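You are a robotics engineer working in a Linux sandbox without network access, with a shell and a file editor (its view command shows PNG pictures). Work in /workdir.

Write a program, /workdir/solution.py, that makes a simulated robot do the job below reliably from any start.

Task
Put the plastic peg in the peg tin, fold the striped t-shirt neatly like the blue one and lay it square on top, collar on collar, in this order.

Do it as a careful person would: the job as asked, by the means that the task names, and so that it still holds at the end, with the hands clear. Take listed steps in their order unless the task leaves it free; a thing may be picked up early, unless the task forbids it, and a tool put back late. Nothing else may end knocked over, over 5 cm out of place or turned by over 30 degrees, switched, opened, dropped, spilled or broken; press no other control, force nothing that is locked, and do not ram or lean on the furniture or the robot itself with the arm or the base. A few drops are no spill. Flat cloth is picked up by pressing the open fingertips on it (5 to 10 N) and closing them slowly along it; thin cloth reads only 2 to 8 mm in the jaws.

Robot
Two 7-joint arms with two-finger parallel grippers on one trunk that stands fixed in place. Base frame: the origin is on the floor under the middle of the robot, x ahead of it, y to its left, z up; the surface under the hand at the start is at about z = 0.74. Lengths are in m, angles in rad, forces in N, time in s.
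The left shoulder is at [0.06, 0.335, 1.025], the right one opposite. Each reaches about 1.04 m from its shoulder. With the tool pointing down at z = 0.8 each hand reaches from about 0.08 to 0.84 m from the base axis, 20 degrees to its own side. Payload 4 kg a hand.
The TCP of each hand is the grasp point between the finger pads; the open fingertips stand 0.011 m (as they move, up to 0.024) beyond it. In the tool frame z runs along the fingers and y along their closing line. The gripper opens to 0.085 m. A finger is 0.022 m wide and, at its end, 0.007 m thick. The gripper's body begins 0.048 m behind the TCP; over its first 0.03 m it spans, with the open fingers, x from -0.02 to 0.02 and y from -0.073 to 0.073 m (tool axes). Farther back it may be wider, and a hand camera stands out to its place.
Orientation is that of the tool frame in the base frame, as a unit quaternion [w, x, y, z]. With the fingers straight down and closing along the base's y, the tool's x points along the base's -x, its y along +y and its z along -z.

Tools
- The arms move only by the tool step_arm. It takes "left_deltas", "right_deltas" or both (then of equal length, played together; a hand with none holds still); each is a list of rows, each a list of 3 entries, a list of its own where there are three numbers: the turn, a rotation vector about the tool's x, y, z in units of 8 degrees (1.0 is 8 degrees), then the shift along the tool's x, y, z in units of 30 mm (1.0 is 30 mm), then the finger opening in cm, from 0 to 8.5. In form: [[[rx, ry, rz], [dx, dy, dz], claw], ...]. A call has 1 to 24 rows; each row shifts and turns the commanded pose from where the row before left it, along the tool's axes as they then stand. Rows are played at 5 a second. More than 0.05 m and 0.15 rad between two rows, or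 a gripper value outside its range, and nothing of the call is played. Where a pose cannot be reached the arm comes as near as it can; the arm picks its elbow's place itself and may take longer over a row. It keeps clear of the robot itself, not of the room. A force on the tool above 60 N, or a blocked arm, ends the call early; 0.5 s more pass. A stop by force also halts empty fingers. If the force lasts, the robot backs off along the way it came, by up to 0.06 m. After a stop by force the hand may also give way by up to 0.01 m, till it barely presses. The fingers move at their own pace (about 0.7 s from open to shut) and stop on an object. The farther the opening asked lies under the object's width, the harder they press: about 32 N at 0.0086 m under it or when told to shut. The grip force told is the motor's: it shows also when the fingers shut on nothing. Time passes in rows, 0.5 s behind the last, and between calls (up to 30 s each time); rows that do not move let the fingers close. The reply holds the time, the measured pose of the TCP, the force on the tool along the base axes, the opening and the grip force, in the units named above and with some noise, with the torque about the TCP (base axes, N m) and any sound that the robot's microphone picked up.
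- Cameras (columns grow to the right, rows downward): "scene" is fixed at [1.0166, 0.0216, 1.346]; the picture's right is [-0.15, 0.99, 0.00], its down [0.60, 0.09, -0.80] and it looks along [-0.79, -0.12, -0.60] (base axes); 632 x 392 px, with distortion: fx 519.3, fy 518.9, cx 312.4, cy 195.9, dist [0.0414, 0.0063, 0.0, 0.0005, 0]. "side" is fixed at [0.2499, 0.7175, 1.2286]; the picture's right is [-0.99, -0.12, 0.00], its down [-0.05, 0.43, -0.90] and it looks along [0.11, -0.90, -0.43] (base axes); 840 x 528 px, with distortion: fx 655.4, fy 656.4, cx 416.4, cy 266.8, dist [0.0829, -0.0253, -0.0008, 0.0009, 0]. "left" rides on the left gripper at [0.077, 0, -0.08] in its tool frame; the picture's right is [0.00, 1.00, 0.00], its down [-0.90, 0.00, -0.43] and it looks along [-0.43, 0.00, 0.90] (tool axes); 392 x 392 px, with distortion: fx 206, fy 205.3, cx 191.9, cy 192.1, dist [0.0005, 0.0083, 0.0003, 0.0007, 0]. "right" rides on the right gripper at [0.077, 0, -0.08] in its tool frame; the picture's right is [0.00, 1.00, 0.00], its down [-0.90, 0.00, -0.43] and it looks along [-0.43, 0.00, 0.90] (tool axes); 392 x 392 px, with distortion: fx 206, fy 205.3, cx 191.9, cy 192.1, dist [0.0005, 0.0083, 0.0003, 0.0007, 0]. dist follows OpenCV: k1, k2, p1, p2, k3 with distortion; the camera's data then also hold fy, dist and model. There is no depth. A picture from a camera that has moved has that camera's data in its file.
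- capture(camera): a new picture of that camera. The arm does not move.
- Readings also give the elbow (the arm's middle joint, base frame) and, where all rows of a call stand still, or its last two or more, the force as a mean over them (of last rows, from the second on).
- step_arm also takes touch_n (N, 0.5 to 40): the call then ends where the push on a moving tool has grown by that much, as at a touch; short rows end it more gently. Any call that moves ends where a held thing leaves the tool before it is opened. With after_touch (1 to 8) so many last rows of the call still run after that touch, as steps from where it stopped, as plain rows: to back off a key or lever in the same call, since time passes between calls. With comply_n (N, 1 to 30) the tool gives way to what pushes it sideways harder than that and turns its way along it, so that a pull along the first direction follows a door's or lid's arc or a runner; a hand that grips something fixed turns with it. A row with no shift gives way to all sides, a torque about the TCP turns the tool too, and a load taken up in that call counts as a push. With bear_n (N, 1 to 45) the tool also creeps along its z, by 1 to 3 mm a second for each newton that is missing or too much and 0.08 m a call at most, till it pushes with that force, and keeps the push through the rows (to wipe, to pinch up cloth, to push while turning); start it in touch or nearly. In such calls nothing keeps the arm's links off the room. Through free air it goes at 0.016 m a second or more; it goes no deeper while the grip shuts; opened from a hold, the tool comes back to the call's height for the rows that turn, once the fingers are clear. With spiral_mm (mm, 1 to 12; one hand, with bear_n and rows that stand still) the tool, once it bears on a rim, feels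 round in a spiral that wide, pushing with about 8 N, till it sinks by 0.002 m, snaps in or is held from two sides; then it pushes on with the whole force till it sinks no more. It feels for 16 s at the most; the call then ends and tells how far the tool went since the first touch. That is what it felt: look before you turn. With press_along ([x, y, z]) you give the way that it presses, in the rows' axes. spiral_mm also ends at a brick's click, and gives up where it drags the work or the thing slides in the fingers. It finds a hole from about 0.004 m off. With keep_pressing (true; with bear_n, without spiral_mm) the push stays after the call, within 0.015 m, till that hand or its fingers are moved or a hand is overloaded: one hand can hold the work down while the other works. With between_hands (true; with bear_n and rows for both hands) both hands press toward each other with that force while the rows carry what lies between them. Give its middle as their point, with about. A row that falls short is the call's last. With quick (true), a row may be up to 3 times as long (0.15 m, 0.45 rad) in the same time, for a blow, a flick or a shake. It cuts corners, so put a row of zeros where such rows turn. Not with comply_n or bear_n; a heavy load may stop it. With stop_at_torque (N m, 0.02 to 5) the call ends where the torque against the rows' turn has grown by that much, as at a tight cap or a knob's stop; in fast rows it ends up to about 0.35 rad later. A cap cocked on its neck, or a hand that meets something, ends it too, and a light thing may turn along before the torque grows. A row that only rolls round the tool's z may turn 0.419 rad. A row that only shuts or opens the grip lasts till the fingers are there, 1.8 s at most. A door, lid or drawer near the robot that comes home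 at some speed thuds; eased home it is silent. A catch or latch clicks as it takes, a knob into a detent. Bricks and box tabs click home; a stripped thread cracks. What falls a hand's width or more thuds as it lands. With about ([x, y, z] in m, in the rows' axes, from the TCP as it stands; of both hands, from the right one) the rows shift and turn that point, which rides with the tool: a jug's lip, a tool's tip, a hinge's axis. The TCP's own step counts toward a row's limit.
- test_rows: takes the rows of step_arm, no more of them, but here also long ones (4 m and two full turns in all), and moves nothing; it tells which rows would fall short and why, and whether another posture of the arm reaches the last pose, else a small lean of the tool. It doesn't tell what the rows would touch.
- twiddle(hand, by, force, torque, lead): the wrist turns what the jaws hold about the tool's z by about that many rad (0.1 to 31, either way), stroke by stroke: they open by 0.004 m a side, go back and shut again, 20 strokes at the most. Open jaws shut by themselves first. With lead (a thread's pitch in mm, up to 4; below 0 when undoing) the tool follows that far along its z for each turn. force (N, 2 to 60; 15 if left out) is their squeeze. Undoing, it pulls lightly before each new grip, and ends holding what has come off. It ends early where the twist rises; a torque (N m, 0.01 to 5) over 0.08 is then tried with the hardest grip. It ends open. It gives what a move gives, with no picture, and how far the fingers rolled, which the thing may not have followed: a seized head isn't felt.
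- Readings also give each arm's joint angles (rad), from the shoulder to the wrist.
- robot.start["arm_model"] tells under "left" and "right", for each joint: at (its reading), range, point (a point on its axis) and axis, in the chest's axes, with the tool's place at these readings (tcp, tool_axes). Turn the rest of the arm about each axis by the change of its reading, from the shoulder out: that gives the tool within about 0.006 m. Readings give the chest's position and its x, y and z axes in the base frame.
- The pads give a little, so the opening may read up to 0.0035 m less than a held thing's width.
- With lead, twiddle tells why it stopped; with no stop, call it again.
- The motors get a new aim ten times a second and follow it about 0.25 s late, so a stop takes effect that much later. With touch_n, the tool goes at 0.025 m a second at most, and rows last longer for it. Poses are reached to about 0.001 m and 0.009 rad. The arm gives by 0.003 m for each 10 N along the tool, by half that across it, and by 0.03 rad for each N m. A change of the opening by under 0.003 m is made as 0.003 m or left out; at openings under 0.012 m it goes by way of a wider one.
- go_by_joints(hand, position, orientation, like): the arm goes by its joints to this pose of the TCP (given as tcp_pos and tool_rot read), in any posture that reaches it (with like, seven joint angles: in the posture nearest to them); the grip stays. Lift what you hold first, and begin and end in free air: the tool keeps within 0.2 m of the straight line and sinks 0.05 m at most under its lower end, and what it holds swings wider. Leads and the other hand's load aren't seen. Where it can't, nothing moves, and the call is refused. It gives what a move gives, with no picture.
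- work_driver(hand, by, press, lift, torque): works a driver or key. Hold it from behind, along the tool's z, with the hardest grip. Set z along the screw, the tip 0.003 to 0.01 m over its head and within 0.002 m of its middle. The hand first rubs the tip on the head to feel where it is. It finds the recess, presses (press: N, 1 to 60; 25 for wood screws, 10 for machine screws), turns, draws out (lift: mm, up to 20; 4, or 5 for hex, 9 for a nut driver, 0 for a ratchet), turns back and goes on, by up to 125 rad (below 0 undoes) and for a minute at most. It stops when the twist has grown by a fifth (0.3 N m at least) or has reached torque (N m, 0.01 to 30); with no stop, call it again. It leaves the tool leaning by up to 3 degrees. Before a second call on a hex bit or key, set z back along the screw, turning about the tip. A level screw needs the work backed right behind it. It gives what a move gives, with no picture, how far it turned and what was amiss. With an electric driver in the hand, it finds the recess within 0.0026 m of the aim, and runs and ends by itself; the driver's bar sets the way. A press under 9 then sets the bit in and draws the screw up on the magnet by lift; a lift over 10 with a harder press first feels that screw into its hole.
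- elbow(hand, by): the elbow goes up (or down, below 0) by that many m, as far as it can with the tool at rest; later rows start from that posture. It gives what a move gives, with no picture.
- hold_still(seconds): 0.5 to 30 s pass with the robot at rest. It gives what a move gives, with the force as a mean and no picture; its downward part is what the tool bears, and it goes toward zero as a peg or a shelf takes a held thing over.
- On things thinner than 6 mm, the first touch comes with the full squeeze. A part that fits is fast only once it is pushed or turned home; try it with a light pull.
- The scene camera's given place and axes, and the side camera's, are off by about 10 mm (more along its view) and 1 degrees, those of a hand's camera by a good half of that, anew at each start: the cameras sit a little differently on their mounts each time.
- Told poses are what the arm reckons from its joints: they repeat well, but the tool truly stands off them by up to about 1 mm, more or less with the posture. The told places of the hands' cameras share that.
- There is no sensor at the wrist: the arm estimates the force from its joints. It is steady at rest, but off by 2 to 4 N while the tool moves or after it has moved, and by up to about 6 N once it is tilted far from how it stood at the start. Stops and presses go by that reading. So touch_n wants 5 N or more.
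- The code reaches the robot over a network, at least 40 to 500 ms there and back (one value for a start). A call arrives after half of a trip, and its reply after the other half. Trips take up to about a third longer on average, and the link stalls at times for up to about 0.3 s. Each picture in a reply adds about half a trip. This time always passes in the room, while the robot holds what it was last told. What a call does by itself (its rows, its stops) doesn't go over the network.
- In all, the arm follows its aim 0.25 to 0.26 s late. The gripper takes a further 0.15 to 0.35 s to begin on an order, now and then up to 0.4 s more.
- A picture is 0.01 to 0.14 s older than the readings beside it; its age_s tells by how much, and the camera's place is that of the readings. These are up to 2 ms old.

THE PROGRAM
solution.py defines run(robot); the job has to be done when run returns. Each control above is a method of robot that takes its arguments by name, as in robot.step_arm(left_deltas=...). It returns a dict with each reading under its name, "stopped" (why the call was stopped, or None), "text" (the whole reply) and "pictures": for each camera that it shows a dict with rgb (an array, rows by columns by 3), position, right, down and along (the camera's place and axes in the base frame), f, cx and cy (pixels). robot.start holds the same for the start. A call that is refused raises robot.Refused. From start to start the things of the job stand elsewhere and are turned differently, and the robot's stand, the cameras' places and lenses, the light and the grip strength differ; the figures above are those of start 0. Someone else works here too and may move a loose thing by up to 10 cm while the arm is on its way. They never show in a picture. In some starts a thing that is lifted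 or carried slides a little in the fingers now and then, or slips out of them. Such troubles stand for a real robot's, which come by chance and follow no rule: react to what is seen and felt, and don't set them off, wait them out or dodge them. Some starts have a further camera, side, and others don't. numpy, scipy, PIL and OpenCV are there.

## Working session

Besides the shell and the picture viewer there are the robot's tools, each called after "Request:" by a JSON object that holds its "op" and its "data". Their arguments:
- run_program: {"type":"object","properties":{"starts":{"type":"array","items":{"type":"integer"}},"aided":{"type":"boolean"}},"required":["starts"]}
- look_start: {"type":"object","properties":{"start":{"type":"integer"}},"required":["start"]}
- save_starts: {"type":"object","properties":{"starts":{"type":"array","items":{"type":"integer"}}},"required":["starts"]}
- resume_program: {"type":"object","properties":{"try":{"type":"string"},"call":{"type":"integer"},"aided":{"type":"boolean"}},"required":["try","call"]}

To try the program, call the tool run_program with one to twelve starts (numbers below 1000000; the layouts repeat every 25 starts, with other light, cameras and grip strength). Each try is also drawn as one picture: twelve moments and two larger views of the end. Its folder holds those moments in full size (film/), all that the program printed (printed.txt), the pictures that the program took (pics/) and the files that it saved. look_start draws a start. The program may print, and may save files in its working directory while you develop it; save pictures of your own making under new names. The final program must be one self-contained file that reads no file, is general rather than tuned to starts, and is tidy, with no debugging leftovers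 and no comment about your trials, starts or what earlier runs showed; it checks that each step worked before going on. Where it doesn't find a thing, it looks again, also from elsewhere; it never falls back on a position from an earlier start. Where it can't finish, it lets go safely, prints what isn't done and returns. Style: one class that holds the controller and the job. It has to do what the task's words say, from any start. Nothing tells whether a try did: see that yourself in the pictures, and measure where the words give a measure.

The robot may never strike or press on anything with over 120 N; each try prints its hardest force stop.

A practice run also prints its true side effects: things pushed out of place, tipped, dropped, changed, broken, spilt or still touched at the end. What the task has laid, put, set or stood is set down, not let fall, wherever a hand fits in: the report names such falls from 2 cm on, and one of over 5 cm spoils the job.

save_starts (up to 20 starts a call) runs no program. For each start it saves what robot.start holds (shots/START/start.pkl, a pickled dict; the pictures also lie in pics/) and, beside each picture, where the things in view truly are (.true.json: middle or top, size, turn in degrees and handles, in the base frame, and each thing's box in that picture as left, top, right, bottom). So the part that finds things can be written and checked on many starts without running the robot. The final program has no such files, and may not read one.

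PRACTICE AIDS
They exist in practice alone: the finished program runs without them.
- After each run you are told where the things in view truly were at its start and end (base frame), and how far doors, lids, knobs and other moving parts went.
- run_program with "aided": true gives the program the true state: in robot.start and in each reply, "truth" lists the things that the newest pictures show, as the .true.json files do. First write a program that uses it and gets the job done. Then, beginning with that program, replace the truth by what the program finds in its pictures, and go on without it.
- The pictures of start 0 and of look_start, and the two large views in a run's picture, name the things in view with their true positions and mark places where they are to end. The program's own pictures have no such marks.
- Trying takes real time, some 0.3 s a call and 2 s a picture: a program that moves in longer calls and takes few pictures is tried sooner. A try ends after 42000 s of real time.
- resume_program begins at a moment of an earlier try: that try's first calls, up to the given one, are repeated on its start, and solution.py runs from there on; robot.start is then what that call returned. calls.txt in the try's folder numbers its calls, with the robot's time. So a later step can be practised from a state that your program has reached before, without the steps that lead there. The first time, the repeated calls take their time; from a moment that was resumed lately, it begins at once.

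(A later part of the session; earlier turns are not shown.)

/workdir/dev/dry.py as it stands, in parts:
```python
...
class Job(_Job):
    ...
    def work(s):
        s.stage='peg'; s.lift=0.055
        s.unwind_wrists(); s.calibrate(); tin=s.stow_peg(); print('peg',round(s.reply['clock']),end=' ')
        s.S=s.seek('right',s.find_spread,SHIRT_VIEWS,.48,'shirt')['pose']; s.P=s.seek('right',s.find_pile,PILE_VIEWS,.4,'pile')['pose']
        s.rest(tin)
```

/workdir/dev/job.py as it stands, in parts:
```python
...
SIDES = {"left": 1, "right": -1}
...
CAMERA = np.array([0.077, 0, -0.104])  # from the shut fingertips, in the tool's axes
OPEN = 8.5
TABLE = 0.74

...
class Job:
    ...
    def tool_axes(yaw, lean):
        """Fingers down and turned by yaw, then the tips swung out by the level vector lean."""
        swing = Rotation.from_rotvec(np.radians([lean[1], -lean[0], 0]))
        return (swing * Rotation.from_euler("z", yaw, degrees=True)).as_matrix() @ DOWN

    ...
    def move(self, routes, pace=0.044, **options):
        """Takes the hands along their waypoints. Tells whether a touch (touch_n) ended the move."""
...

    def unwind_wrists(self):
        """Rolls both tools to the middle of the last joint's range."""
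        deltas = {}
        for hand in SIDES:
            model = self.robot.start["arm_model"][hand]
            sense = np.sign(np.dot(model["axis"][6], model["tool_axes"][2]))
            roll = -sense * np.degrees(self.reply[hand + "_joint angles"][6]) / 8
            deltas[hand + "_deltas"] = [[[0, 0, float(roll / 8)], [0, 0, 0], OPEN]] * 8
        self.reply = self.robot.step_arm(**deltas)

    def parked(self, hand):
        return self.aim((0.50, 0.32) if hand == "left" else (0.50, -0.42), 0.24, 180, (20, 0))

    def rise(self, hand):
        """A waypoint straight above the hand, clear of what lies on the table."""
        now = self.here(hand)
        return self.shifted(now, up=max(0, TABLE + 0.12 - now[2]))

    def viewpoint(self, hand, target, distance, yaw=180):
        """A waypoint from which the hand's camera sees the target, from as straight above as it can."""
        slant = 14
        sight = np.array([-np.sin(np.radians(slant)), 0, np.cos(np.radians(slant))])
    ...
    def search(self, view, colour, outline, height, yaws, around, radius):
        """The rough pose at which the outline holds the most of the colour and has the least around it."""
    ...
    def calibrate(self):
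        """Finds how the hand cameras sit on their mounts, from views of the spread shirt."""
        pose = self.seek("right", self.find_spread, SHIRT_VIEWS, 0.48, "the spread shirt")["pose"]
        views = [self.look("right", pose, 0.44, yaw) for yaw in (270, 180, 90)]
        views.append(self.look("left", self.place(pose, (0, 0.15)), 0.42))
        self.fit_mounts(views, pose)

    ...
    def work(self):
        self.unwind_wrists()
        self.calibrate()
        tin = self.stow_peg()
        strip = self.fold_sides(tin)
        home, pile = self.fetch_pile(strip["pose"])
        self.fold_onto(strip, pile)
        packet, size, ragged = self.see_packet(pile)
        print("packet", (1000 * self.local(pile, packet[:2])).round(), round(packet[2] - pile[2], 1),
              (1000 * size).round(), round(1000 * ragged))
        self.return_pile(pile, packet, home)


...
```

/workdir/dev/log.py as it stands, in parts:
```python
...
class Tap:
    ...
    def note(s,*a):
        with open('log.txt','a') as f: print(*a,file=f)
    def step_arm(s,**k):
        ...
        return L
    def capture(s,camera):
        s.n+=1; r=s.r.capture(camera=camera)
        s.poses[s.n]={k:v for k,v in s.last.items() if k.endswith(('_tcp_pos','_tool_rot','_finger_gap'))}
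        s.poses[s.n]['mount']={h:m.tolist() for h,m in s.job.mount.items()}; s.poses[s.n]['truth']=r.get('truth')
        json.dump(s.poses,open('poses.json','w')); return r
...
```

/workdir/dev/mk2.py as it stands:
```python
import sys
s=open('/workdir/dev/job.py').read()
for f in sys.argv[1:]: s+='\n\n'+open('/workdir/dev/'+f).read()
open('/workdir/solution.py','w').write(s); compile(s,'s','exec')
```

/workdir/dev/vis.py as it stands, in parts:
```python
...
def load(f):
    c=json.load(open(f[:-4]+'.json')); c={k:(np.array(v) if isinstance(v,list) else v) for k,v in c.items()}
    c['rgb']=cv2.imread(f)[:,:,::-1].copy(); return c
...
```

```bash
cd /workdir/dev; python3 - <<'E'
import pickle,numpy as np
L=pickle.load(open('layouts.pkl','rb'))
for i,l in enumerate(L):
    h=l['hem']; print(i,'hem',h[:2].round(3),round(np.degrees(h[2]),1),'tin',l['tin'][:2].round(2),round(np.degrees(l['tin'][2])),'pile',l['pile'][:2].round(2),round(np.degrees(l['pile'][2])))
E
grep -E '^## |elbow|joint angles|tcp_pos' ../runs/015_start106/text.txt | awk '/^## /{printf "\n%s %s ",$2,$3;next}{printf "%s ",$0}' | sed 's/left_//g; s/right_/R/g; s/joint angles/q/g; s/tcp_pos/p/g' | sed -n '20,60p' | cut -c1-330
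```

```text
0 hem [ 0.262 -0.227] 2.9 tin [0.47 0.17] -11 pile [ 0.44 -0.6 ] -1
1 hem [ 0.262 -0.227] 2.9 tin [0.41 0.14] -7 pile [ 0.43 -0.62] -25
2 hem [ 0.226 -0.141] 3.1 tin [0.41 0.19] 12 pile [ 0.51 -0.57] -2
3 hem [ 0.262 -0.077] 3.1 tin [0.52 0.3 ] 5 pile [ 0.37 -0.49] 2
4 hem [ 0.362 -0.127] 2.9 tin [0.57 0.24] -16 pile [ 0.59 -0.5 ] 6
5 hem [ 0.237 -0.222] 3.1 tin [0.48 0.14] 14 pile [ 0.5  -0.65] 10
6 hem [ 0.389 -0.224] 2.8 tin [0.6  0.07] -1 pile [ 0.66 -0.62] -14
7 hem [ 0.312 -0.127] 2.9 tin [0.52 0.25] -12 pile [ 0.52 -0.49] 12
8 hem [ 0.362 -0.177] 3.1 tin [0.57 0.17] -6 pile [ 0.58 -0.63] -14
9 hem [ 0.312 -0.227] 2.9 tin [0.54 0.15] 11 pile [ 0.52 -0.63] 15
10 hem [ 0.345 -0.242] 3.4 tin [0.59 0.17] -21 pile [ 0.5  -0.66] -26
11 hem [ 0.3   -0.143] 3.1 tin [0.5  0.19] 0 pile [ 0.51 -0.49] 2
12 hem [ 0.297 -0.198] 3.4 tin [0.55 0.17] 3 pile [ 0.56 -0.59] -15
13 hem [ 0.412 -0.127] 2.9 tin [0.58 0.23] -4 pile [ 0.61 -0.55] -14
14 hem [ 0.262 -0.077] 3.1 tin [0.44 0.3 ] -22 pile [ 0.43 -0.49] -27
15 hem [ 0.362 -0.227] 2.9 tin [0.57 0.17] -1 pile [ 0.62 -0.65] 0
16 hem [ 0.412 -0.227] 2.9 tin [0.66 0.14] 2 pile [ 0.62 -0.6 ] -5
17 hem [ 0.412 -0.177] 2.9 tin [0.64 0.21] -1 pile [ 0.58 -0.6 ] -28
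18 hem [ 0.312 -0.227] 2.9 tin [0.54 0.16] -29 pile [ 0.55 -0.64] 12
19 hem [ 0.362 -0.177] 2.9 tin [0.55 0.15] 9 pile [ 0.58 -0.57] 25
20 hem [ 0.312 -0.227] 2.9 tin [0.6  0.14] 25 pile [ 0.44 -0.65] 11
21 hem [ 0.362 -0.177] 3.1 tin [0.52 0.2 ] -19 pile [ 0.54 -0.54] 10
22 hem [ 0.248 -0.218] 2.4 tin [0.47 0.16] -4 pile [ 0.48 -0.65] -15
23 hem [ 0.412 -0.127] 2.9 tin [0.65 0.22] 7 pile [ 0.55 -0.52] 5
24 hem [ 0.362 -0.177] 2.9 tin [0.6  0.19] -8 pile [ 0.59 -0.57] 3
31 seek/seek/look p: [0.4924, 0.3191, 1.0027] q: [1.138, 0.744, 1.869, 1.97, -0.991, 1.26, 0.977] elbow: [0.194, 0.0732, 1.3311] Rp: [0.4658, -0.56, 1.0423] Rq: [-0.269, 0.253, 0.443, 1.627, -0.295, 1.114, 0.799] Relbow: [0.1622, -0.3651, 1.431] 
33 rest/fold_sides/seek p: [0.4915, 0.3194, 1.0578] q: [1.175, 0.696, 1.96, 1.843, -0.901, 1.374, 0.892] elbow: [0.1793, 0.0821, 1.3441] Rp: [0.4943, -0.1585, 1.1789] Rq: [0.527, 0.206, 0.115, 1.229, 0.075, 1.485, -0.417] Relbow: [0.1381, -0.2911, 1.4361] 
34 tuck/tuck/pinch p: [0.7613, -0.1213, 0.825] q: [1.005, 1.489, 1.644, 0.642, -1.333, 1.136, -0.447] elbow: [0.295, -0.0179, 1.0532] Rp: [0.4032, -0.1359, 0.8234] Rq: [0.691, 0.456, 0.112, 2.199, 0.237, 0.3, -0.768] Relbow: [0.2072, -0.2162, 1.4021] 
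35 tuck/tuck/pinch p: [0.7613, -0.1213, 0.825] q: [1.005, 1.489, 1.644, 0.642, -1.333, 1.136, -0.447] elbow: [0.295, -0.0179, 1.0532] Rp: [0.4032, -0.1359, 0.8234] Rq: [0.691, 0.456, 0.112, 2.199, 0.237, 0.3, -0.768] Relbow: [0.2061, -0.2158, 1.4022] 
36 tuck/tuck/pinch p: [0.7622, -0.1385, 0.8245] q: [0.981, 1.491, 1.651, 0.539, -1.311, 1.15, -0.534] elbow: [0.304, -0.012, 1.0519] Rp: [0.4043, -0.1538, 0.8231] Rq: [0.635, 0.443, 0.099, 2.227, 0.243, 0.279, -0.726] Relbow: [0.209, -0.227, 1.405] 
37 fold_sides/tuck/tuck p: [0.7611, -0.2327, 0.9747] q: [1.1, 1.37, 1.707, 0.585, -1.306, 0.965, -0.592] elbow: [0.2589, -0.0329, 1.1021] Rp: [0.4088, -0.2518, 0.9832] Rq: [0.283, 0.042, 0.026, 2.063, 0.063, 0.813, -0.244] Relbow: [0.0791, -0.33, 1.4448] 
38 fold_sides/tuck/tuck p: [0.7568, -0.0406, 0.8267] q: [0.843, 1.101, 0.555, 1.007, -0.183, 0.632, -0.614] elbow: [0.3151, 0.0531, 1.2121] Rp: [0.4007, -0.0519, 0.8296] Rq: [0.817, 0.517, 0.035, 2.025, 0.318, 0.452, -1.023] Relbow: [0.206, -0.1819, 1.3898] 
39 tuck/tuck/release p: [0.7566, -0.0322, 0.8263] q: [0.836, 1.091, 0.548, 1.035, -0.182, 0.611, -0.6] elbow: [0.316, 0.0559, 1.2159] Rp: [0.4005, -0.0439, 0.8287] Rq: [0.833, 0.527, 0.037, 2.007, 0.316, 0.461, -1.035] Relbow: [0.2069, -0.177, 1.3879] 
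40 rest/fold_sides/seek p: [0.7566, -0.0322, 0.826] q: [0.836, 1.091, 0.548, 1.035, -0.182, 0.611, -0.6] elbow: [0.316, 0.0559, 1.2159] Rp: [0.4005, -0.044, 0.8287] Rq: [0.833, 0.527, 0.037, 2.007, 0.316, 0.461, -1.035] Relbow: [0.2069, -0.177, 1.3879] 
41 tuck/tuck/pinch p: [0.7566, -0.0322, 0.826] q: [0.836, 1.091, 0.548, 1.035, -0.182, 0.611, -0.6] elbow: [0.316, 0.0559, 1.2159] Rp: [0.4005, -0.0439, 0.8287] Rq: [0.833, 0.527, 0.037, 2.007, 0.316, 0.461, -1.035] Relbow: [0.2069, -0.177, 1.3879] 
42 tuck/tuck/pinch p: [0.7566, -0.0322, 0.826] q: [0.836, 1.091, 0.548, 1.035, -0.182, 0.611, -0.6] elbow: [0.316, 0.0559, 1.2159] Rp: [0.4005, -0.0439, 0.8287] Rq: [0.833, 0.527, 0.037, 2.007, 0.316, 0.461, -1.035] Relbow: [0.2069, -0.177, 1.3879] 
43 tuck/tuck/pinch p: [0.7563, -0.0142, 0.8265] q: [0.82, 1.065, 0.536, 1.096, -0.18, 0.565, -0.571] elbow: [0.3172, 0.064, 1.2259] Rp: [0.4004, -0.0262, 0.8288] Rq: [0.864, 0.546, 0.038, 1.965, 0.307, 0.489, -1.056] Relbow: [0.206, -0.167, 1.384] 
44 fold_sides/tuck/tuck p: [0.756, -0.0003, 0.9786] q: [0.611, 0.771, 0.264, 1.131, -0.131, 0.634, -0.098] elbow: [0.3039, 0.166, 1.325] Rp: [0.3973, -0.0237, 0.9833] Rq: [0.796, 0.295, -0.072, 1.752, 0.243, 0.941, -0.942] Relbow: [0.149, -0.246, 1.427] 
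45 fold_sides/tuck/tuck p: [0.7636, -0.1647, 0.8272] q: [0.799, 1.203, 0.367, 0.716, -0.124, 0.665, -0.382] elbow: [0.338, 0.0522, 1.174] Rp: [0.4053, -0.1899, 0.8302] Rq: [0.492, 0.4, 0.035, 2.279, 0.337, 0.257, -0.738] Relbow: [0.207, -0.2571, 1.4119] 
46 tuck/tuck/release p: [0.7641, -0.213, 0.8741] q: [0.834, 1.222, 0.396, 0.552, -0.11, 0.75, -0.452] elbow: [0.3312, 0.04, 1.1661] Rp: [0.4075, -0.2399, 0.8785] Rq: [0.192, 0.25, -0.133, 2.262, 0.25, 0.408, -0.496] Relbow: [0.162, -0.3162, 1.4328] 
47 rest/fold_sides/seek p: [0.4905, 0.3176, 1.0583] q: [0.463, 0.052, 0.457, 1.834, -0.028, 0.911, 0.0] elbow: [0.0849, 0.324, 1.4449] Rp: [0.5464, -0.111, 1.1379] Rq: [0.356, 0.386, -0.211, 1.121, 0.201, 1.438, -0.545] Relbow: [0.209, -0.2801, 1.4151] 
48 rest/fetch_pile/seek p: [0.4907, 0.3213, 1.058] q: [0.457, 0.056, 0.461, 1.829, -0.026, 0.918, 0.009] elbow: [0.087, 0.3239, 1.4452] Rp: [0.4633, -0.5587, 1.097] Rq: [-0.517, 0.209, 0.126, 1.487, -0.185, 1.253, 0.67] Relbow: [0.1341, -0.3779, 1.4361] 
49 fetch_pile/slide/slide p: [0.4907, 0.3212, 1.0579] q: [0.457, 0.058, 0.459, 1.829, -0.026, 0.918, 0.009] elbow: [0.087, 0.3239, 1.4452] Rp: [0.6606, -0.766, 0.8582] Rq: [-0.592, 1.187, 0.377, 0.457, -0.445, 1.412, -1.028] Relbow: [0.3811, -0.5528, 1.18] 
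50 fetch_pile/slide/slide p: [0.4907, 0.3212, 1.0579] q: [0.457, 0.058, 0.459, 1.829, -0.026, 0.918, 0.007] elbow: [0.087, 0.3239, 1.4452] Rp: [0.6599, -0.7668, 0.8129] Rq: [-0.599, 1.253, 0.368, 0.447, -0.449, 1.381, -1.025] Relbow: [0.3879, -0.56, 1.1538] 
51 fetch_pile/slide/slide p: [0.4907, 0.3212, 1.0579] q: [0.457, 0.058, 0.459, 1.827, -0.026, 0.918, 0.007] elbow: [0.087, 0.3239, 1.4452] Rp: [0.6356, -0.4478, 0.8124] Rq: [-0.079, 0.913, 0.335, 1.234, -0.384, 1.093, -0.983] Relbow: [0.3931, -0.362, 1.281] 
52 fetch_pile/slide/slide p: [0.4908, 0.3212, 1.0579] q: [0.457, 0.058, 0.459, 1.829, -0.026, 0.918, 0.007] elbow: [0.087, 0.3239, 1.4452] Rp: [0.6412, -0.4774, 0.9335] Rq: [-0.136, 0.819, 0.36, 1.009, -0.34, 1.401, -1.007] Relbow: [0.3648, -0.378, 1.3109] 
53 rest/fetch_pile/seek p: [0.4923, 0.3194, 1.0574] q: [0.456, 0.058, 0.459, 1.831, -0.035, 0.909, 0.012] elbow: [0.087, 0.3231, 1.4449] Rp: [0.4633, -0.3457, 1.0982] Rq: [0.01, 0.04, 0.066, 1.679, -0.019, 1.178, 0.063] Relbow: [0.078, -0.3349, 1.445] 
54 fold_onto/fold_onto/pinch p: [0.5949, -0.0443, 0.8277] q: [0.826, 1.054, 0.579, 0.927, -0.517, 1.279, -1.965] elbow: [0.3141, 0.0639, 1.2299] Rp: [0.6008, -0.1801, 0.8271] Rq: [0.396, 0.812, 0.236, 1.375, -0.204, 0.983, -1.644] Relbow: [0.345, -0.2173, 1.313] 
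55 fold_onto/fold_onto/pinch p: [0.5948, -0.0441, 0.8273] q: [0.826, 1.054, 0.579, 0.927, -0.517, 1.279, -1.965] elbow: [0.3141, 0.064, 1.2289] Rp: [0.6008, -0.1801, 0.8272] Rq: [0.396, 0.812, 0.236, 1.375, -0.204, 0.984, -1.644] Relbow: [0.345, -0.2173, 1.313] 
56 fold_onto/fold_onto/pinch p: [0.6146, -0.0427, 0.8272] q: [0.784, 1.096, 0.576, 0.822, -0.517, 1.332, -1.974] elbow: [0.3309, 0.0691, 1.2141] Rp: [0.6213, -0.1783, 0.8266] Rq: [0.384, 0.853, 0.236, 1.286, -0.206, 1.028, -1.642] Relbow: [0.3569, -0.2158, 1.3001] 
57 rest/fold_onto/fold_onto p: [0.7793, -0.0322, 1.0981] q: [0.752, 0.918, 0.73, 0.529, -0.356, 1.18, -2.04] elbow: [0.311, 0.105, 1.2771] Rp: [0.7873, -0.1727, 1.1008] Rq: [0.37, 0.728, 0.321, 0.761, -0.159, 1.155, -1.686] Relbow: [0.3251, -0.233, 1.3381] 
58 rest/fold_onto/fold_onto p: [0.7088, -0.2581, 1.0948] q: [1.119, 1.052, 0.929, 0.532, -0.302, 0.897, -2.503] elbow: [0.228, 0.0022, 1.229] Rp: [0.7281, -0.3989, 1.1009] Rq: [-0.068, 0.459, 0.183, 1.271, -0.346, 0.848, -1.101] Relbow: [0.247, -0.3479, 1.4007] 
59 rest/fold_onto/fold_onto p: [0.4302, -0.2925, 0.8771] q: [1.445, 1.154, 0.843, 0.716, -0.36, 1.264, -2.681] elbow: [0.116, -0.053, 1.1908] Rp: [0.443, -0.4279, 0.8798] Rq: [-0.581, 0.286, -0.195, 2.323, -0.794, 0.215, -0.312] Relbow: [0.155, -0.3991, 1.4289] 
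60 fold_onto/fold_onto/release p: [0.3815, -0.2981, 0.9311] q: [1.517, 1.082, 0.855, 0.693, -0.328, 1.375, -2.723] elbow: [0.0879, -0.0429, 1.218] Rp: [0.3931, -0.433, 0.9306] Rq: [-0.644, 0.059, -0.126, 2.353, -0.602, 0.436, -0.436] Relbow: [0.0762, -0.349, 1.4449] 
61 rest/see_packet/seek p: [0.4888, 0.3201, 1.0558] q: [0.314, 0.054, 0.305, 1.836, -0.014, 0.906, -0.012] elbow: [0.085, 0.328, 1.4452] Rp: [0.5292, -0.3462, 1.0976] Rq: [-0.323, 0.222, -0.354, 1.484, 0.082, 1.21, -0.037] Relbow: [0.1439, -0.3638, 1.436] 
62 return_pile/slide/slide p: [0.4888, 0.3202, 1.056] q: [0.314, 0.052, 0.305, 1.836, -0.014, 0.906, -0.012] elbow: [0.085, 0.328, 1.4452] Rp: [0.5549, -0.2084, 0.8609] Rq: [0.688, 0.812, 0.297, 1.422, 0.307, 1.145, -2.087] Relbow: [0.3001, -0.1401, 1.3131] 
63 return_pile/slide/slide p: [0.4889, 0.3202, 1.0559] q: [0.314, 0.054, 0.305, 1.836, -0.014, 0.906, -0.012] elbow: [0.085, 0.328, 1.4452] Rp: [0.5543, -0.2089, 0.816] Rq: [0.689, 0.88, 0.298, 1.454, 0.3, 1.051, -2.119] Relbow: [0.315, -0.128, 1.2921] 
64 return_pile/slide/slide p: [0.4889, 0.3203, 1.0559] q: [0.314, 0.052, 0.305, 1.836, -0.014, 0.906, -0.012] elbow: [0.085, 0.328, 1.4452] Rp: [0.6582, -0.5145, 0.8144] Rq: [0.086, 1.031, 0.328, 1.094, 0.257, 1.108, -1.791] Relbow: [0.421, -0.305, 1.239] 
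65 return_pile/slide/slide p: [0.4889, 0.3202, 1.0559] q: [0.314, 0.052, 0.305, 1.836, -0.014, 0.906, -0.012] elbow: [0.085, 0.328, 1.4452] Rp: [0.6634, -0.4851, 0.9352] Rq: [0.136, 0.915, 0.354, 0.941, 0.253, 1.382, -1.73] Relbow: [0.3921, -0.291, 1.2799] 
66 return_pile/see_packet/seek p: [0.4928, 0.32, 1.0566] q: [0.311, 0.063, 0.307, 1.824, -0.024, 0.911, 0.007] elbow: [0.089, 0.3269, 1.4449] Rp: [0.5972, -0.6263, 1.0997] Rq: [-0.696, 0.614, -0.291, 0.88, 0.059, 1.45, 0.48] Relbow: [0.2412, -0.489, 1.3689] 
```

```bash
cd /workdir/dev; grep -E '^## |elbow|joint angles|tcp_pos' ../runs/015_start106/text.txt | awk '/^## /{printf "\n%s %s ",$2,$3;next}{printf "%s ",$0}' | sed 's/left_//g; s/right_/R/g; s/joint angles/q/g; s/tcp_pos/p/g' | sed -n '1,19p' | cut -c1-300; python3 - <<'E'
import pickle,numpy as np,glob,os
for d in sorted(glob.glob('/workdir/shots/*/start.pkl'),key=lambda p:int(p.split('/')[-2])):
    s=pickle.load(open(d,'rb'))
    print(d.split('/')[-2],np.round(s['left_joint angles'],1).tolist(),np.round(s['left_tcp_pos'],2).tolist(),np.round(s['right_joint angles'],1).tolist(),np.round(s['right_tcp_pos'],2).tolist())
E
```

```text
1 _run_code p: [0.5214, 0.1536, 0.9745] q: [1.08, 0.892, 1.508, 1.468, -0.888, 1.585, 0.958] elbow: [0.2259, 0.0429, 1.284] Rp: [0.4472, -0.3091, 1.0326] Rq: [0.311, 0.209, 0.325, 1.674, -0.072, 1.269, 0.794] Relbow: [0.1469, -0.308, 1.4359] 
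2 seek/seek/look p: [0.4916, 0.3204, 1.0027] q: [1.131, 0.733, 1.866, 1.976, -0.995, 1.26, 0.991] elbow: [0.194, 0.0771, 1.334] Rp: [0.4941, -0.1594, 1.1243] Rq: [0.675, 0.201, 0.298, 1.417, 0.038, 1.309, -0.394] Relbow: [0.13, -0.281, 1.4369] 
4 calibrate/look p: [0.4916, 0.3205, 1.0025] q: [1.134, 0.737, 1.868, 1.976, -0.991, 1.257, 0.983] elbow: [0.1941, 0.0751, 1.3319] Rp: [0.6116, -0.2679, 1.0834] Rq: [0.007, 0.597, 0.079, 0.939, -0.295, 1.616, 1.625] Relbow: [0.2971, -0.3341, 1.3721] 
6 calibrate/look p: [0.4922, 0.3193, 1.0027] q: [1.14, 0.74, 1.869, 1.974, -0.991, 1.257, 0.977] elbow: [0.193, 0.0741, 1.3322] Rp: [0.557, -0.2132, 1.0833] Rq: [0.586, 0.316, 0.454, 1.414, -0.101, 1.203, -0.145] Relbow: [0.174, -0.261, 1.424] 
8 calibrate/look p: [0.4924, 0.319, 1.0026] q: [1.14, 0.737, 1.866, 1.974, -0.99, 1.253, 0.974] elbow: [0.1921, 0.0749, 1.3331] Rp: [0.5997, -0.1599, 1.0838] Rq: [0.709, 0.752, 0.789, 0.775, -0.267, 1.761, -1.705] Relbow: [0.2859, -0.146, 1.3289] 
10 calibrate/look p: [0.548, -0.0622, 1.0645] q: [1.246, 1.019, 1.721, 0.939, -1.133, 1.749, -0.169] elbow: [0.1869, -0.0091, 1.2399] Rp: [0.492, -0.419, 1.0009] Rq: [0.017, 0.143, 0.333, 1.93, -0.225, 0.75, 0.445] Relbow: [0.1221, -0.335, 1.441] 
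12 seek/seek/look p: [0.4257, 0.1605, 1.0438] q: [1.564, 0.84, 2.032, 1.829, -0.86, 1.51, 0.506] elbow: [0.077, 0.0127, 1.301] Rp: [0.4915, -0.421, 1.0036] Rq: [0.017, 0.147, 0.335, 1.913, -0.213, 0.775, 0.436] Relbow: [0.123, -0.335, 1.4408] 
14 seek/seek/look p: [0.5382, 0.0706, 1.0436] q: [1.293, 0.944, 1.77, 1.389, -1.028, 1.6, 0.236] elbow: [0.1668, 0.0021, 1.2658] Rp: [0.4922, -0.4198, 1.003] Rq: [0.014, 0.141, 0.33, 1.927, -0.222, 0.756, 0.443] Relbow: [0.1209, -0.3349, 1.4409] 
16 stow_peg/pick_peg p: [0.4517, 0.0559, 0.8538] q: [1.356, 1.18, 1.592, 1.707, -1.176, 1.534, 0.15] elbow: [0.1551, -0.0499, 1.179] Rp: [0.4922, -0.4197, 1.0028] Rq: [0.014, 0.141, 0.33, 1.927, -0.222, 0.756, 0.443] Relbow: [0.1209, -0.3349, 1.4409] 
18 stow_peg/pick_peg p: [0.4522, 0.0537, 0.8139] q: [1.346, 1.243, 1.543, 1.737, -1.251, 1.494, 0.099] elbow: [0.1609, -0.058, 1.155] Rp: [0.4922, -0.4197, 1.0028] Rq: [0.014, 0.141, 0.33, 1.927, -0.222, 0.756, 0.443] Relbow: [0.1209, -0.3349, 1.4409] 
19 stow_peg/pick_peg p: [0.453, 0.0526, 0.7684] q: [1.335, 1.311, 1.478, 1.758, -1.332, 1.438, 0.122] elbow: [0.1661, -0.0641, 1.1269] Rp: [0.4922, -0.4197, 1.0028] Rq: [0.014, 0.141, 0.33, 1.927, -0.222, 0.756, 0.443] Relbow: [0.1209, -0.3349, 1.4409] 
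20 stow_peg/pick_peg/set_claw p: [0.4524, 0.0519, 0.7681] q: [1.337, 1.311, 1.478, 1.759, -1.332, 1.438, 0.12] elbow: [0.1659, -0.065, 1.1271] Rp: [0.4922, -0.4197, 1.0029] Rq: [0.014, 0.141, 0.33, 1.927, -0.222, 0.756, 0.443] Relbow: [0.1209, -0.3349, 1.4409] 
21 stow_peg/set_peg_down p: [0.5943, 0.0713, 0.8184] q: [0.997, 1.276, 1.45, 1.265, -1.253, 1.548, 0.264] elbow: [0.289, -0.0039, 1.1411] Rp: [0.4921, -0.4197, 1.003] Rq: [0.014, 0.14, 0.33, 1.927, -0.222, 0.754, 0.443] Relbow: [0.1209, -0.3349, 1.4409] 
23 stow_peg/set_peg_down p: [0.5937, 0.0712, 0.7736] q: [0.998, 1.339, 1.414, 1.297, -1.302, 1.487, 0.29] elbow: [0.2909, -0.0099, 1.1161] Rp: [0.4922, -0.4197, 1.0029] Rq: [0.014, 0.141, 0.33, 1.927, -0.222, 0.756, 0.443] Relbow: [0.1209, -0.3349, 1.4409] 
24 stow_peg/set_peg_down/set_claw p: [0.5936, 0.0712, 0.7737] q: [0.998, 1.339, 1.414, 1.297, -1.302, 1.485, 0.29] elbow: [0.2909, -0.0099, 1.1161] Rp: [0.4922, -0.4197, 1.0029] Rq: [0.014, 0.141, 0.33, 1.927, -0.222, 0.756, 0.443] Relbow: [0.1209, -0.3349, 1.4409] 
25 seek/seek/look p: [0.5376, 0.0715, 1.044] q: [1.293, 0.956, 1.789, 1.389, -1.04, 1.614, 0.241] elbow: [0.168, -0.0011, 1.2622] Rp: [0.4913, -0.4199, 1.0025] Rq: [0.019, 0.141, 0.332, 1.925, -0.209, 0.759, 0.429] Relbow: [0.1219, -0.334, 1.441] 
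27 seek/seek/look p: [0.544, 0.0686, 1.0428] q: [1.276, 0.962, 1.775, 1.365, -1.045, 1.616, 0.23] elbow: [0.174, -0.0002, 1.261] Rp: [0.4919, -0.4202, 1.0018] Rq: [0.014, 0.141, 0.328, 1.929, -0.216, 0.752, 0.435] Relbow: [0.1219, -0.335, 1.4409] 
29 seek/seek/look p: [0.4904, 0.3203, 1.0032] q: [1.14, 0.738, 1.878, 1.983, -0.998, 1.26, 0.986] elbow: [0.1932, 0.075, 1.3322] Rp: [0.4947, -0.1595, 1.125] Rq: [0.52, 0.199, 0.101, 1.41, 0.084, 1.311, -0.438] Relbow: [0.1349, -0.2932, 1.437] 
0 [0.1, 0.4, -0.6, 1.5, 0.2, 1.4, 2.5] [0.44, 0.13, 1.05] [-0.5, 0.7, -1.1, 1.4, 0.6, 1.4, 2.6] [0.55, -0.3, 0.98]
1 [0.1, 0.3, -0.5, 1.4, 0.2, 1.5, 2.5] [0.44, 0.13, 1.08] [-0.4, 0.5, -0.9, 1.6, 0.4, 1.3, 2.6] [0.48, -0.25, 1.0]
2 [-0.9, 0.5, -1.5, 1.5, 0.5, 1.6, 2.6] [0.43, 0.33, 1.08] [-0.2, 0.5, -0.8, 1.4, 0.4, 1.4, 2.5] [0.51, -0.18, 1.02]
3 [0.2, 0.4, 0.6, 1.4, -0.2, 1.5, -2.7] [0.5, 0.43, 1.08] [0.1, 0.6, -0.6, 1.3, 0.4, 1.3, 2.4] [0.53, -0.12, 0.98]
4 [-0.5, 0.6, -1.2, 1.5, 0.6, 1.5, 2.4] [0.49, 0.24, 1.04] [-0.2, 0.6, -0.9, 1.4, 0.4, 1.4, 2.5] [0.51, -0.19, 1.01]
5 [-0.2, 0.4, -0.7, 1.4, 0.3, 1.4, 2.6] [0.5, 0.22, 1.04] [-0.7, 0.7, -1.5, 1.6, 0.7, 1.5, 2.4] [0.46, -0.28, 1.03]
6 [0.0, 0.5, -0.5, 1.4, 0.3, 1.3, 2.6] [0.52, 0.16, 0.99] [-0.8, 0.6, -1.5, 1.5, 0.6, 1.6, 2.5] [0.45, -0.3, 1.08]
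7 [-0.9, 0.7, -1.6, 1.6, 0.7, 1.6, 2.4] [0.44, 0.31, 1.06] [0.2, 0.6, -0.4, 1.3, 0.3, 1.3, 2.5] [0.54, -0.09, 0.98]
8 [-0.4, 0.7, -1.0, 1.4, 0.6, 1.3, 2.5] [0.54, 0.26, 0.97] [-0.6, 0.6, -1.3, 1.5, 0.6, 1.5, 2.4] [0.48, -0.25, 1.06]
9 [-0.0, 0.5, -0.6, 1.4, 0.3, 1.3, 2.6] [0.52, 0.16, 1.02] [-0.2, 0.5, -0.9, 1.4, 0.4, 1.4, 2.5] [0.51, -0.2, 1.03]
10 [-0.2, 0.5, -0.8, 1.4, 0.4, 1.4, 2.5] [0.51, 0.19, 1.02] [-0.6, 0.7, -1.1, 1.4, 0.6, 1.4, 2.6] [0.54, -0.31, 1.0]
11 [-0.4, 0.4, -0.9, 1.5, 0.3, 1.4, 2.7] [0.48, 0.26, 1.06] [-0.1, 0.3, -0.7, 1.5, 0.2, 1.4, 2.5] [0.43, -0.15, 1.06]
12 [-0.0, 0.5, -0.7, 1.4, 0.3, 1.3, 2.5] [0.52, 0.16, 1.01] [-0.4, 0.5, -1.1, 1.4, 0.5, 1.5, 2.5] [0.49, -0.23, 1.06]
13 [-0.2, 0.6, -0.8, 1.5, 0.4, 1.2, 2.5] [0.51, 0.19, 0.97] [-0.0, 0.3, -0.7, 1.4, 0.2, 1.4, 2.5] [0.44, -0.14, 1.08]
14 [0.7, 0.6, 1.3, 1.6, -0.6, 1.4, -2.4] [0.49, 0.38, 1.0] [0.2, 0.6, -0.6, 1.3, 0.3, 1.3, 2.4] [0.54, -0.09, 0.98]
15 [-0.1, 0.5, -0.6, 1.5, 0.3, 1.2, 2.6] [0.51, 0.19, 0.99] [-0.7, 0.7, -1.2, 1.5, 0.6, 1.4, 2.6] [0.52, -0.34, 1.01]
16 [-0.0, 0.6, -0.7, 1.3, 0.4, 1.4, 2.5] [0.52, 0.14, 1.02] [0.5, 0.5, 1.0, 1.4, -0.4, 1.4, -2.7] [0.54, -0.36, 1.03]
17 [-0.1, 0.5, -0.7, 1.5, 0.3, 1.3, 2.6] [0.5, 0.2, 1.0] [-0.2, 0.3, -0.8, 1.5, 0.2, 1.4, 2.5] [0.42, -0.18, 1.08]
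18 [-0.1, 0.5, -0.7, 1.4, 0.3, 1.4, 2.6] [0.51, 0.2, 1.03] [-0.3, 0.3, -0.8, 1.5, 0.2, 1.4, 2.6] [0.42, -0.19, 1.08]
19 [-0.5, 0.7, -1.3, 1.4, 0.7, 1.5, 2.4] [0.52, 0.26, 1.02] [-0.4, 0.6, -1.0, 1.6, 0.5, 1.3, 2.5] [0.49, -0.23, 0.98]
20 [0.1, 0.6, -0.6, 1.3, 0.3, 1.3, 2.5] [0.53, 0.12, 0.99] [-0.7, 0.7, -1.2, 1.4, 0.6, 1.4, 2.6] [0.53, -0.34, 1.01]
21 [-0.1, 0.4, -0.5, 1.4, 0.2, 1.4, 2.8] [0.49, 0.24, 1.07] [-0.1, 0.5, -0.8, 1.3, 0.4, 1.4, 2.5] [0.51, -0.17, 1.04]
22 [0.1, 0.4, -0.6, 1.4, 0.2, 1.4, 2.5] [0.44, 0.12, 1.07] [-0.4, 0.5, -1.0, 1.5, 0.5, 1.3, 2.5] [0.49, -0.23, 1.0]
23 [-0.5, 0.8, -1.2, 1.3, 0.7, 1.5, 2.6] [0.56, 0.32, 0.99] [-0.4, 0.7, -1.1, 1.4, 0.6, 1.4, 2.5] [0.54, -0.24, 0.99]
24 [-0.6, 0.5, -1.2, 1.6, 0.5, 1.4, 2.5] [0.47, 0.27, 1.03] [-0.2, 0.6, -0.8, 1.5, 0.4, 1.3, 2.5] [0.51, -0.19, 0.99]
25 [0.1, 0.5, -0.5, 1.3, 0.2, 1.3, 2.6] [0.52, 0.15, 1.01] [-0.5, 0.6, -1.0, 1.5, 0.5, 1.3, 2.6] [0.52, -0.27, 1.0]
26 [0.1, 0.6, -0.5, 1.3, 0.3, 1.3, 2.5] [0.53, 0.11, 0.98] [-0.8, 0.6, -1.3, 1.5, 0.6, 1.4, 2.6] [0.48, -0.34, 1.04]
27 [-0.7, 0.6, -1.3, 1.4, 0.6, 1.6, 2.6] [0.49, 0.32, 1.07] [0.1, 0.4, -0.6, 1.4, 0.2, 1.4, 2.4] [0.44, -0.12, 1.06]
28 [0.2, 0.2, 0.5, 1.6, -0.1, 1.4, -2.8] [0.44, 0.42, 1.07] [0.3, 0.5, -0.4, 1.5, 0.2, 1.2, 2.4] [0.46, -0.07, 0.97]
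29 [-0.5, 0.7, -1.3, 1.6, 0.7, 1.4, 2.3] [0.49, 0.23, 0.98] [-0.4, 0.6, -1.0, 1.6, 0.5, 1.3, 2.5] [0.49, -0.23, 0.98]
30 [-0.1, 0.6, -0.7, 1.4, 0.4, 1.3, 2.5] [0.52, 0.16, 0.99] [-0.5, 0.6, -1.2, 1.4, 0.5, 1.5, 2.5] [0.49, -0.24, 1.05]
31 [0.0, 0.6, -0.6, 1.4, 0.3, 1.3, 2.5] [0.53, 0.14, 0.98] [0.5, 0.6, 0.9, 1.4, -0.5, 1.3, -2.7] [0.55, -0.35, 0.99]
32 [0.5, 0.5, 0.9, 1.6, -0.4, 1.3, -2.7] [0.51, 0.37, 0.99] [0.2, 0.6, -0.5, 1.3, 0.3, 1.4, 2.5] [0.53, -0.11, 1.0]
33 [-0.0, 0.5, -0.6, 1.4, 0.3, 1.3, 2.6] [0.52, 0.17, 1.01] [-0.5, 0.7, -1.1, 1.4, 0.6, 1.4, 2.6] [0.55, -0.31, 0.99]
34 [-0.0, 0.3, -0.6, 1.6, 0.1, 1.4, 2.6] [0.42, 0.18, 1.06] [-0.2, 0.5, -0.9, 1.4, 0.4, 1.4, 2.5] [0.51, -0.2, 1.01]
35 [-0.5, 0.7, -1.3, 1.6, 0.7, 1.4, 2.3] [0.49, 0.23, 0.98] [-0.4, 0.6, -1.1, 1.5, 0.5, 1.4, 2.4] [0.49, -0.23, 1.01]
36 [-0.5, 0.8, -1.2, 1.4, 0.7, 1.4, 2.5] [0.56, 0.29, 0.98] [0.0, 0.6, -0.7, 1.3, 0.4, 1.4, 2.5] [0.53, -0.13, 1.01]
37 [-0.0, 0.5, -0.6, 1.3, 0.3, 1.4, 2.6] [0.52, 0.16, 1.03] [-0.3, 0.5, -1.0, 1.5, 0.5, 1.4, 2.5] [0.5, -0.21, 1.01]
38 [-0.1, 0.2, -0.6, 1.5, 0.1, 1.4, 2.6] [0.42, 0.18, 1.08] [-0.1, 0.3, -0.8, 1.5, 0.2, 1.4, 2.5] [0.43, -0.17, 1.06]
39 [-0.6, 0.7, -1.1, 1.5, 0.6, 1.3, 2.7] [0.53, 0.33, 0.98] [0.0, 0.6, -0.7, 1.3, 0.4, 1.4, 2.5] [0.53, -0.14, 1.03]
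```

```bash
cd /workdir/dev; grep -n "go_by_joints" *.py | cut -c1-330; grep -l -i refus ../runs/*/printed.txt | head; head -5 ../runs/012_start50/calls.txt | cut -c1-200; head -4 ../runs/008_start14/calls.txt | cut -c1-200
```

```text
e4.py:5:    b.last=b.r.go_by_joints(hand=h,position=(np.array(p)-TIP*R[:,2]).tolist(),orientation=m2q(R),like=LIKE); b.cmd[h]=b.pose(h); b.show('byj')
e4lib.py:5:    b.last=b.r.go_by_joints(hand=h,position=(np.array(p)-TIP*R[:,2]).tolist(),orientation=m2q(R),like=LIKE); b.cmd[h]=b.pose(h); b.show('byj')
../runs/008_start16/printed.txt
1 2.8 s step_arm
2 4.9 s step_arm
3 5.3 s capture
4 5.8 s capture
5 6.3 s capture
1 7.4 s go_by_joints
2 16.8 s go_by_joints
3 19.2 s step_arm
4 20.6 s step_arm
```

```bash
cd /workdir/dev; grep -i refus ../runs/008_start16/printed.txt | cut -c1-400; cat > kin.py <<'E'
import pickle,numpy as np
from scipy.spatial.transform import Rotation as Rot
from scipy.optimize import least_squares
S=pickle.load(open('/workdir/shots/0/start.pkl','rb')); CH=np.array([0,0,1.025])
def fk(h,q):
    m=S['arm_model'][h]; P=np.array(m['point']+[m['tcp']],float); A=np.array(m['axis']+list(m['tool_axes']),float)
    for i in range(7):
        R=Rot.from_rotvec(A[i]/np.linalg.norm(A[i])*(q[i]-m['at'][i])).as_matrix(); o=P[i].copy()
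        P[i+1:]=(P[i+1:]-o)@R.T+o; A[i+1:]=A[i+1:]@R.T
    return P+CH,A[7:].T
def seg(a,b,c,d):
    t=np.linspace(0,1,25)[:,None]; return np.linalg.norm((a+t*(b-a))[:,None]-(c+t*(d-c)),axis=2).min()
def clearance(ql,qr):
    (L,_),(R,_)=fk('left',ql),fk('right',qr); I=[(1,3,'upper'),(3,5,'fore'),(5,7,'hand')]
    return min((seg(L[a],L[b],R[c],R[d]),n,m) for a,b,n in I for c,d,m in I if not n==m=='hand')
if __name__=='__main__':
    G={}; exec(open('job.py').read(),G); J=G['Job'](type('R',(),{'start':S}))
    for h,k in G['SIDES'].items():
        w=J.parked(h); R=J.tool_axes(w[3],w[4:6]); p=w[:3]-.024*R[:,2]
        for out in(0,.08,.14):
            def res(q):
                P,A=fk(h,q); return np.r_[P[7]-p,(A-R).ravel()*.3,P[3][1]-(k*(.335+out)+(w[1]-k*.335)*.3)]
            q=least_squares(res,[-.3,.4,-.5,1.7,.2,1.1,0]).x; print(h,out,q.round(2),fk(h,q)[0][3].round(2))
E
python3 kin.py
```

```text
Refused: it found no way there; nothing moved
left 0 [ 0.1   0.12  0.08  1.95 -0.    0.73 -0.02] [0.11 0.33 1.44]
left 0.08 [-0.85  0.25 -1.05  1.92  0.39  0.77 -0.39] [0.12 0.41 1.43]
left 0.14 [-1.    0.41 -1.36  1.92  0.66  0.88 -0.64] [0.14 0.47 1.41]
right 0 [-0.42  0.15 -0.17  1.91 -0.09  0.74  0.31] [ 0.11 -0.36  1.44]
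right 0.08 [-1.13  0.3  -1.07  1.89  0.31  0.77 -0.06] [ 0.1  -0.44  1.43]
right 0.14 [-1.26  0.45 -1.35  1.89  0.59  0.86 -0.32] [ 0.1  -0.5   1.41]
```

```bash
cd /workdir/dev; python3 - <<'E'
s=open('job.py').read()
a=s.index('    def unwind_wrists(self):'); b=s.index('    def parked(self, hand):')
s=s[:a]+'''    def unwind_wrists(self):
        """Rolls both tools to the middle of the last joint's range and parks them."""
        deltas = {}
        for hand in SIDES:
            model = self.robot.start["arm_model"][hand]
            sense = np.sign(np.dot(model["axis"][6], model["tool_axes"][2]))
            roll = -sense * np.degrees(self.reply[hand + "_joint angles"][6]) / 8
            deltas[hand + "_deltas"] = [[[0, 0, float(roll / 8)], [0, 0, 0], OPEN]] * 8
        self.reply = self.robot.step_arm(**deltas)
        self.move({hand: [self.parked(hand)] for hand in SIDES})

    def spread_elbows(self):
        """Swings both elbows outward, so that one forearm can pass the other hand."""
        for hand in SIDES:
            try:
                self.reply = self.robot.go_by_joints(hand=hand, position=list(self.reply[hand + "_tcp_pos"]),
                                                     orientation=list(self.reply[hand + "_tool_rot"]), like=POSTURE)
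            except self.robot.Refused:
                self.reply = self.robot.elbow(hand=hand, by=0.3)

'''+s[b:]
s=s.replace('''OPEN = 8.5
''','''POSTURE = [-0.9, 0.27, -1.05, 1.9, 0.35, 0.77, -0.25]  # joint angles of a parked arm, elbow outward
OPEN = 8.5
''')
s=s.replace('''        self.unwind_wrists()
        self.calibrate()''','''        self.unwind_wrists()
        self.spread_elbows()
        self.calibrate()''')
open('job.py','w').write(s)
d=open('dry.py').read().replace("s.unwind_wrists(); ","s.unwind_wrists(); s.spread_elbows(); ")
open('dry.py','w').write(d)
l=open('log.py').read()
l=l.replace("    def capture(s,camera):","""    def other(s,name,k):
        s.n+=1
        try: L=s.last=getattr(s.r,name)(**k)
        except s.Refused as e: s.note(s.n,name,'REFUSED',e); raise
        s.note(s.n,f"[{L['clock']:.1f}]",name,k['hand'],L[k['hand']+'_joint angles'],L['stopped'] or '')
        return L
    def go_by_joints(s,**k): return s.other('go_by_joints',k)
    def elbow(s,**k): return s.other('elbow',k)
    def capture(s,camera):""")
open('log.py','w').write(l)
E
cat > clr.py <<'E'
import sys,re,ast,numpy as np
from kin import *
for d in sys.argv[1:]:
    out=[]
    for blk in open(d+'/text.txt').read().split('## ')[1:]:
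        n,who=blk.split()[:2]; g=lambda k:ast.literal_eval(re.search(k+r': (\[.*?\])',blk).group(1))
        ql,qr=g('left_joint angles'),g('right_joint angles'); c=clearance(ql,qr)
        out.append((n,who.split('/')[-1],c,ql,qr))
    print(d.split('_')[-1],' '.join(f"{n}{w[:3]}:{c[0]*100:.0f}{c[1][0]}{c[2][0]}({ql[2]:.1f},{qr[2]:.1f})" for n,w,c,ql,qr in out if c[0]<.2))
    print('   max|q|',np.abs([o[3] for o in out]).max(0).round(1),np.abs([o[4] for o in out]).max(0).round(1))
E
python3 clr.py ../runs/015_start106; python3 mk2.py dry.py log.py
```

```text
start106 34pin:9fh(1.6,0.1) 35pin:9fh(1.6,0.1) 36pin:11fh(1.7,0.1) 37tuc:14fh(1.7,0.0) 38tuc:11ff(0.6,0.0) 39rel:11ff(0.5,0.0) 40see:11ff(0.5,0.0) 41pin:11ff(0.5,0.0) 42pin:11ff(0.5,0.0) 43pin:11fh(0.5,0.0) 44tuc:17fh(0.3,-0.1) 54pin:14ff(0.6,0.2) 55pin:14ff(0.6,0.2) 56pin:13ff(0.6,0.2) 57fol:17ff(0.7,0.3) 59fol:13ff(0.8,-0.2) 60rel:12hf(0.9,-0.1)
   max|q| [1.6 1.5 2.  2.  1.3 1.7 2.7] [0.9 1.3 0.8 2.4 0.8 1.8 2.1]
```

Request:
{"op": "run_program", "data": {"starts": [106,116,103,113]}}

```text
start 106: the program ran to its end; ended at 172 s after 71 calls; force stops 0; side effects: none; picture: runs/016_start106/film.png
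truly, at the start (base frame, m): plastic peg middle [0.452, 0.055, 0.748], turned 14.0 degrees; peg tin top [0.596, 0.07, 0.744], turned -91.0 degrees; striped t-shirt middle [0.62, -0.213, 0.742], its own corners (two of the hem, then the upper outer ends) [[0.381, -0.058, 0.742], [0.397, -0.39, 0.742], [0.747, -0.459, 0.743], [0.722, 0.044, 0.742]], the middle of its top edge [0.823, -0.203, 0.742], 100% lying open; peg tin middle [0.596, 0.07, 0.76], turned -91.0 degrees
truly, at the end (base frame, m): plastic peg middle [0.596, 0.07, 0.752], turned -1.0 degrees; peg tin top [0.596, 0.07, 0.744], turned -91.0 degrees; striped t-shirt middle [0.62, -0.213, 0.742], its own corners (two of the hem, then the upper outer ends) [[0.381, -0.058, 0.742], [0.397, -0.39, 0.742], [0.747, -0.459, 0.743], [0.722, 0.044, 0.742]], the middle of its top edge [0.823, -0.203, 0.742], 100% lying open; folded blue t-shirt middle [0.655, -0.625, 0.771], turned -104.0 degrees; folded red t-shirt middle [0.653, -0.624, 0.75], turned -106.0 degrees; peg tin middle [0.596, 0.07, 0.76], turned -91.0 degrees
peg 60 slide [ 0.29 17.    1.15] [ 0.59 -0.35  6.5 ] t 172

start 116: the program ran to its end; ended at 179 s after 71 calls; force stops 0; side effects: none; picture: runs/016_start116/film.png
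truly, at the start (base frame, m): plastic peg middle [0.442, -0.018, 0.748], turned 30.0 degrees; peg tin top [0.664, 0.144, 0.744], turned -88.0 degrees; striped t-shirt middle [0.643, -0.215, 0.742], its own corners (two of the hem, then the upper outer ends) [[0.403, -0.061, 0.742], [0.42, -0.393, 0.742], [0.771, -0.461, 0.743], [0.745, 0.043, 0.743]], the middle of its top edge [0.846, -0.204, 0.742], 100% lying open; peg tin middle [0.664, 0.144, 0.76], turned -88.0 degrees; folded blue t-shirt middle [0.619, -0.599, 0.771], turned -95.0 degrees; folded red t-shirt middle [0.617, -0.601, 0.75], turned -97.0 degrees
truly, at the end (base frame, m): plastic peg middle [0.656, 0.144, 0.752], turned 1.0 degrees; peg tin top [0.664, 0.144, 0.744], turned -88.0 degrees; striped t-shirt middle [0.643, -0.215, 0.742], its own corners (two of the hem, then the upper outer ends) [[0.403, -0.061, 0.742], [0.42, -0.393, 0.742], [0.771, -0.461, 0.743], [0.745, 0.043, 0.743]], the middle of its top edge [0.846, -0.204, 0.742], 100% lying open; folded blue t-shirt middle [0.619, -0.599, 0.771], turned -95.0 degrees; folded red t-shirt middle [0.617, -0.601, 0.75], turned -97.0 degrees; peg tin middle [0.664, 0.144, 0.76], turned -88.0 degrees
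peg 63 slide [ 0.33 13.96  0.21] [ 0.55 -0.27 -0.15] t 179

start 103: the program ran to its end; ended at 116 s after 71 calls; force stops 0; side effects: none; picture: runs/016_start103/film.png
truly, at the start (base frame, m): plastic peg middle [0.36, 0.327, 0.748], turned -156.0 degrees; peg tin top [0.517, 0.3, 0.744], turned -85.0 degrees; striped t-shirt middle [0.493, -0.065, 0.742], its own corners (two of the hem, then the upper outer ends) [[0.253, 0.089, 0.742], [0.27, -0.243, 0.742], [0.621, -0.311, 0.743], [0.595, 0.193, 0.743]], the middle of its top edge [0.696, -0.054, 0.742], 100% lying open; peg tin middle [0.517, 0.3, 0.76], turned -85.0 degrees; washing basket middle [0.82, 0.36, 0.81], turned -90.0 degrees
truly, at the end (base frame, m): plastic peg middle [0.653, 0.257, 0.748], turned 9.0 degrees; peg tin top [0.624, 0.335, 0.744], turned 0.0 degrees; striped t-shirt middle [0.493, -0.065, 0.742], its own corners (two of the hem, then the upper outer ends) [[0.253, 0.089, 0.742], [0.27, -0.243, 0.742], [0.621, -0.311, 0.742], [0.595, 0.193, 0.743]], the middle of its top edge [0.696, -0.054, 0.742], 100% lying open; folded blue t-shirt middle [0.37, -0.491, 0.771], turned -88.0 degrees; folded red t-shirt middle [0.369, -0.487, 0.75], turned -91.0 degrees; peg tin middle [0.624, 0.335, 0.76], turned 0.0 degrees; washing basket middle [0.834, 0.362, 0.81], turned -88.0 degrees; olive soap middle [0.825, -0.6, 0.77], turned -75.0 degrees
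peg a move was stopped: stopped in row 4 (left hand): the held thing left the tool; the commanded pose is now the measured one {'left': ([0.62, 0.27, 0.8, 177.71, 0.0, 0.0, 1.0], [0.62, 0.27, 0.79, 177.71, -0.34, 0.35, 1.0])} clock: 48.6
left_tcp_pos: [0.6197, 0.2747, 0.8186]
left_tool_rot: [-0.003, 1.0, -0.02, -0.003]
left_wrist_force: [0.8, 0.1, -1.6]
left_ft_torque: [0.03, 0.22, 0.11]
left_finger_gap: 0.0092
left_grasp_
Peg: the tin is gone from under the hand; looking again.
Peg: the tin is gone from under the hand; looking again.
FAILED RuntimeError('the peg would not go into the tin') ['run:781', 'work:742', 'stow_peg:478']

start 113: the program ran to its end; ended at 191 s after 69 calls; force stops 0; side effects: none; picture: runs/016_start113/film.png
truly, at the start (base frame, m): plastic peg middle [0.466, 0.13, 0.748], turned -103.0 degrees; peg tin top [0.579, 0.231, 0.744], turned -94.0 degrees; striped t-shirt middle [0.643, -0.115, 0.742], its own corners (two of the hem, then the upper outer ends) [[0.403, 0.039, 0.742], [0.42, -0.293, 0.742], [0.771, -0.361, 0.743], [0.745, 0.143, 0.743]], the middle of its top edge [0.846, -0.104, 0.742], 100% lying open; peg tin middle [0.579, 0.231, 0.76], turned -94.0 degrees
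truly, at the end (base frame, m): plastic peg middle [0.581, 0.231, 0.752], turned -4.0 degrees; peg tin top [0.579, 0.231, 0.744], turned -94.0 degrees; striped t-shirt middle [0.643, -0.115, 0.742], its own corners (two of the hem, then the upper outer ends) [[0.403, 0.039, 0.742], [0.42, -0.293, 0.742], [0.771, -0.361, 0.743], [0.745, 0.143, 0.743]], the middle of its top edge [0.846, -0.104, 0.742], 100% lying open; peg tin middle [0.579, 0.231, 0.76], turned -94.0 degrees; folded blue t-shirt middle [0.613, -0.545, 0.771], turned -104.0 degrees; folded red t-shirt middle [0.611, -0.543, 0.75], turned -106.0 degrees
peg 70 slide [ 0.29 17.    0.72] [ 0.56 -0.26 -0.62] t 190
```

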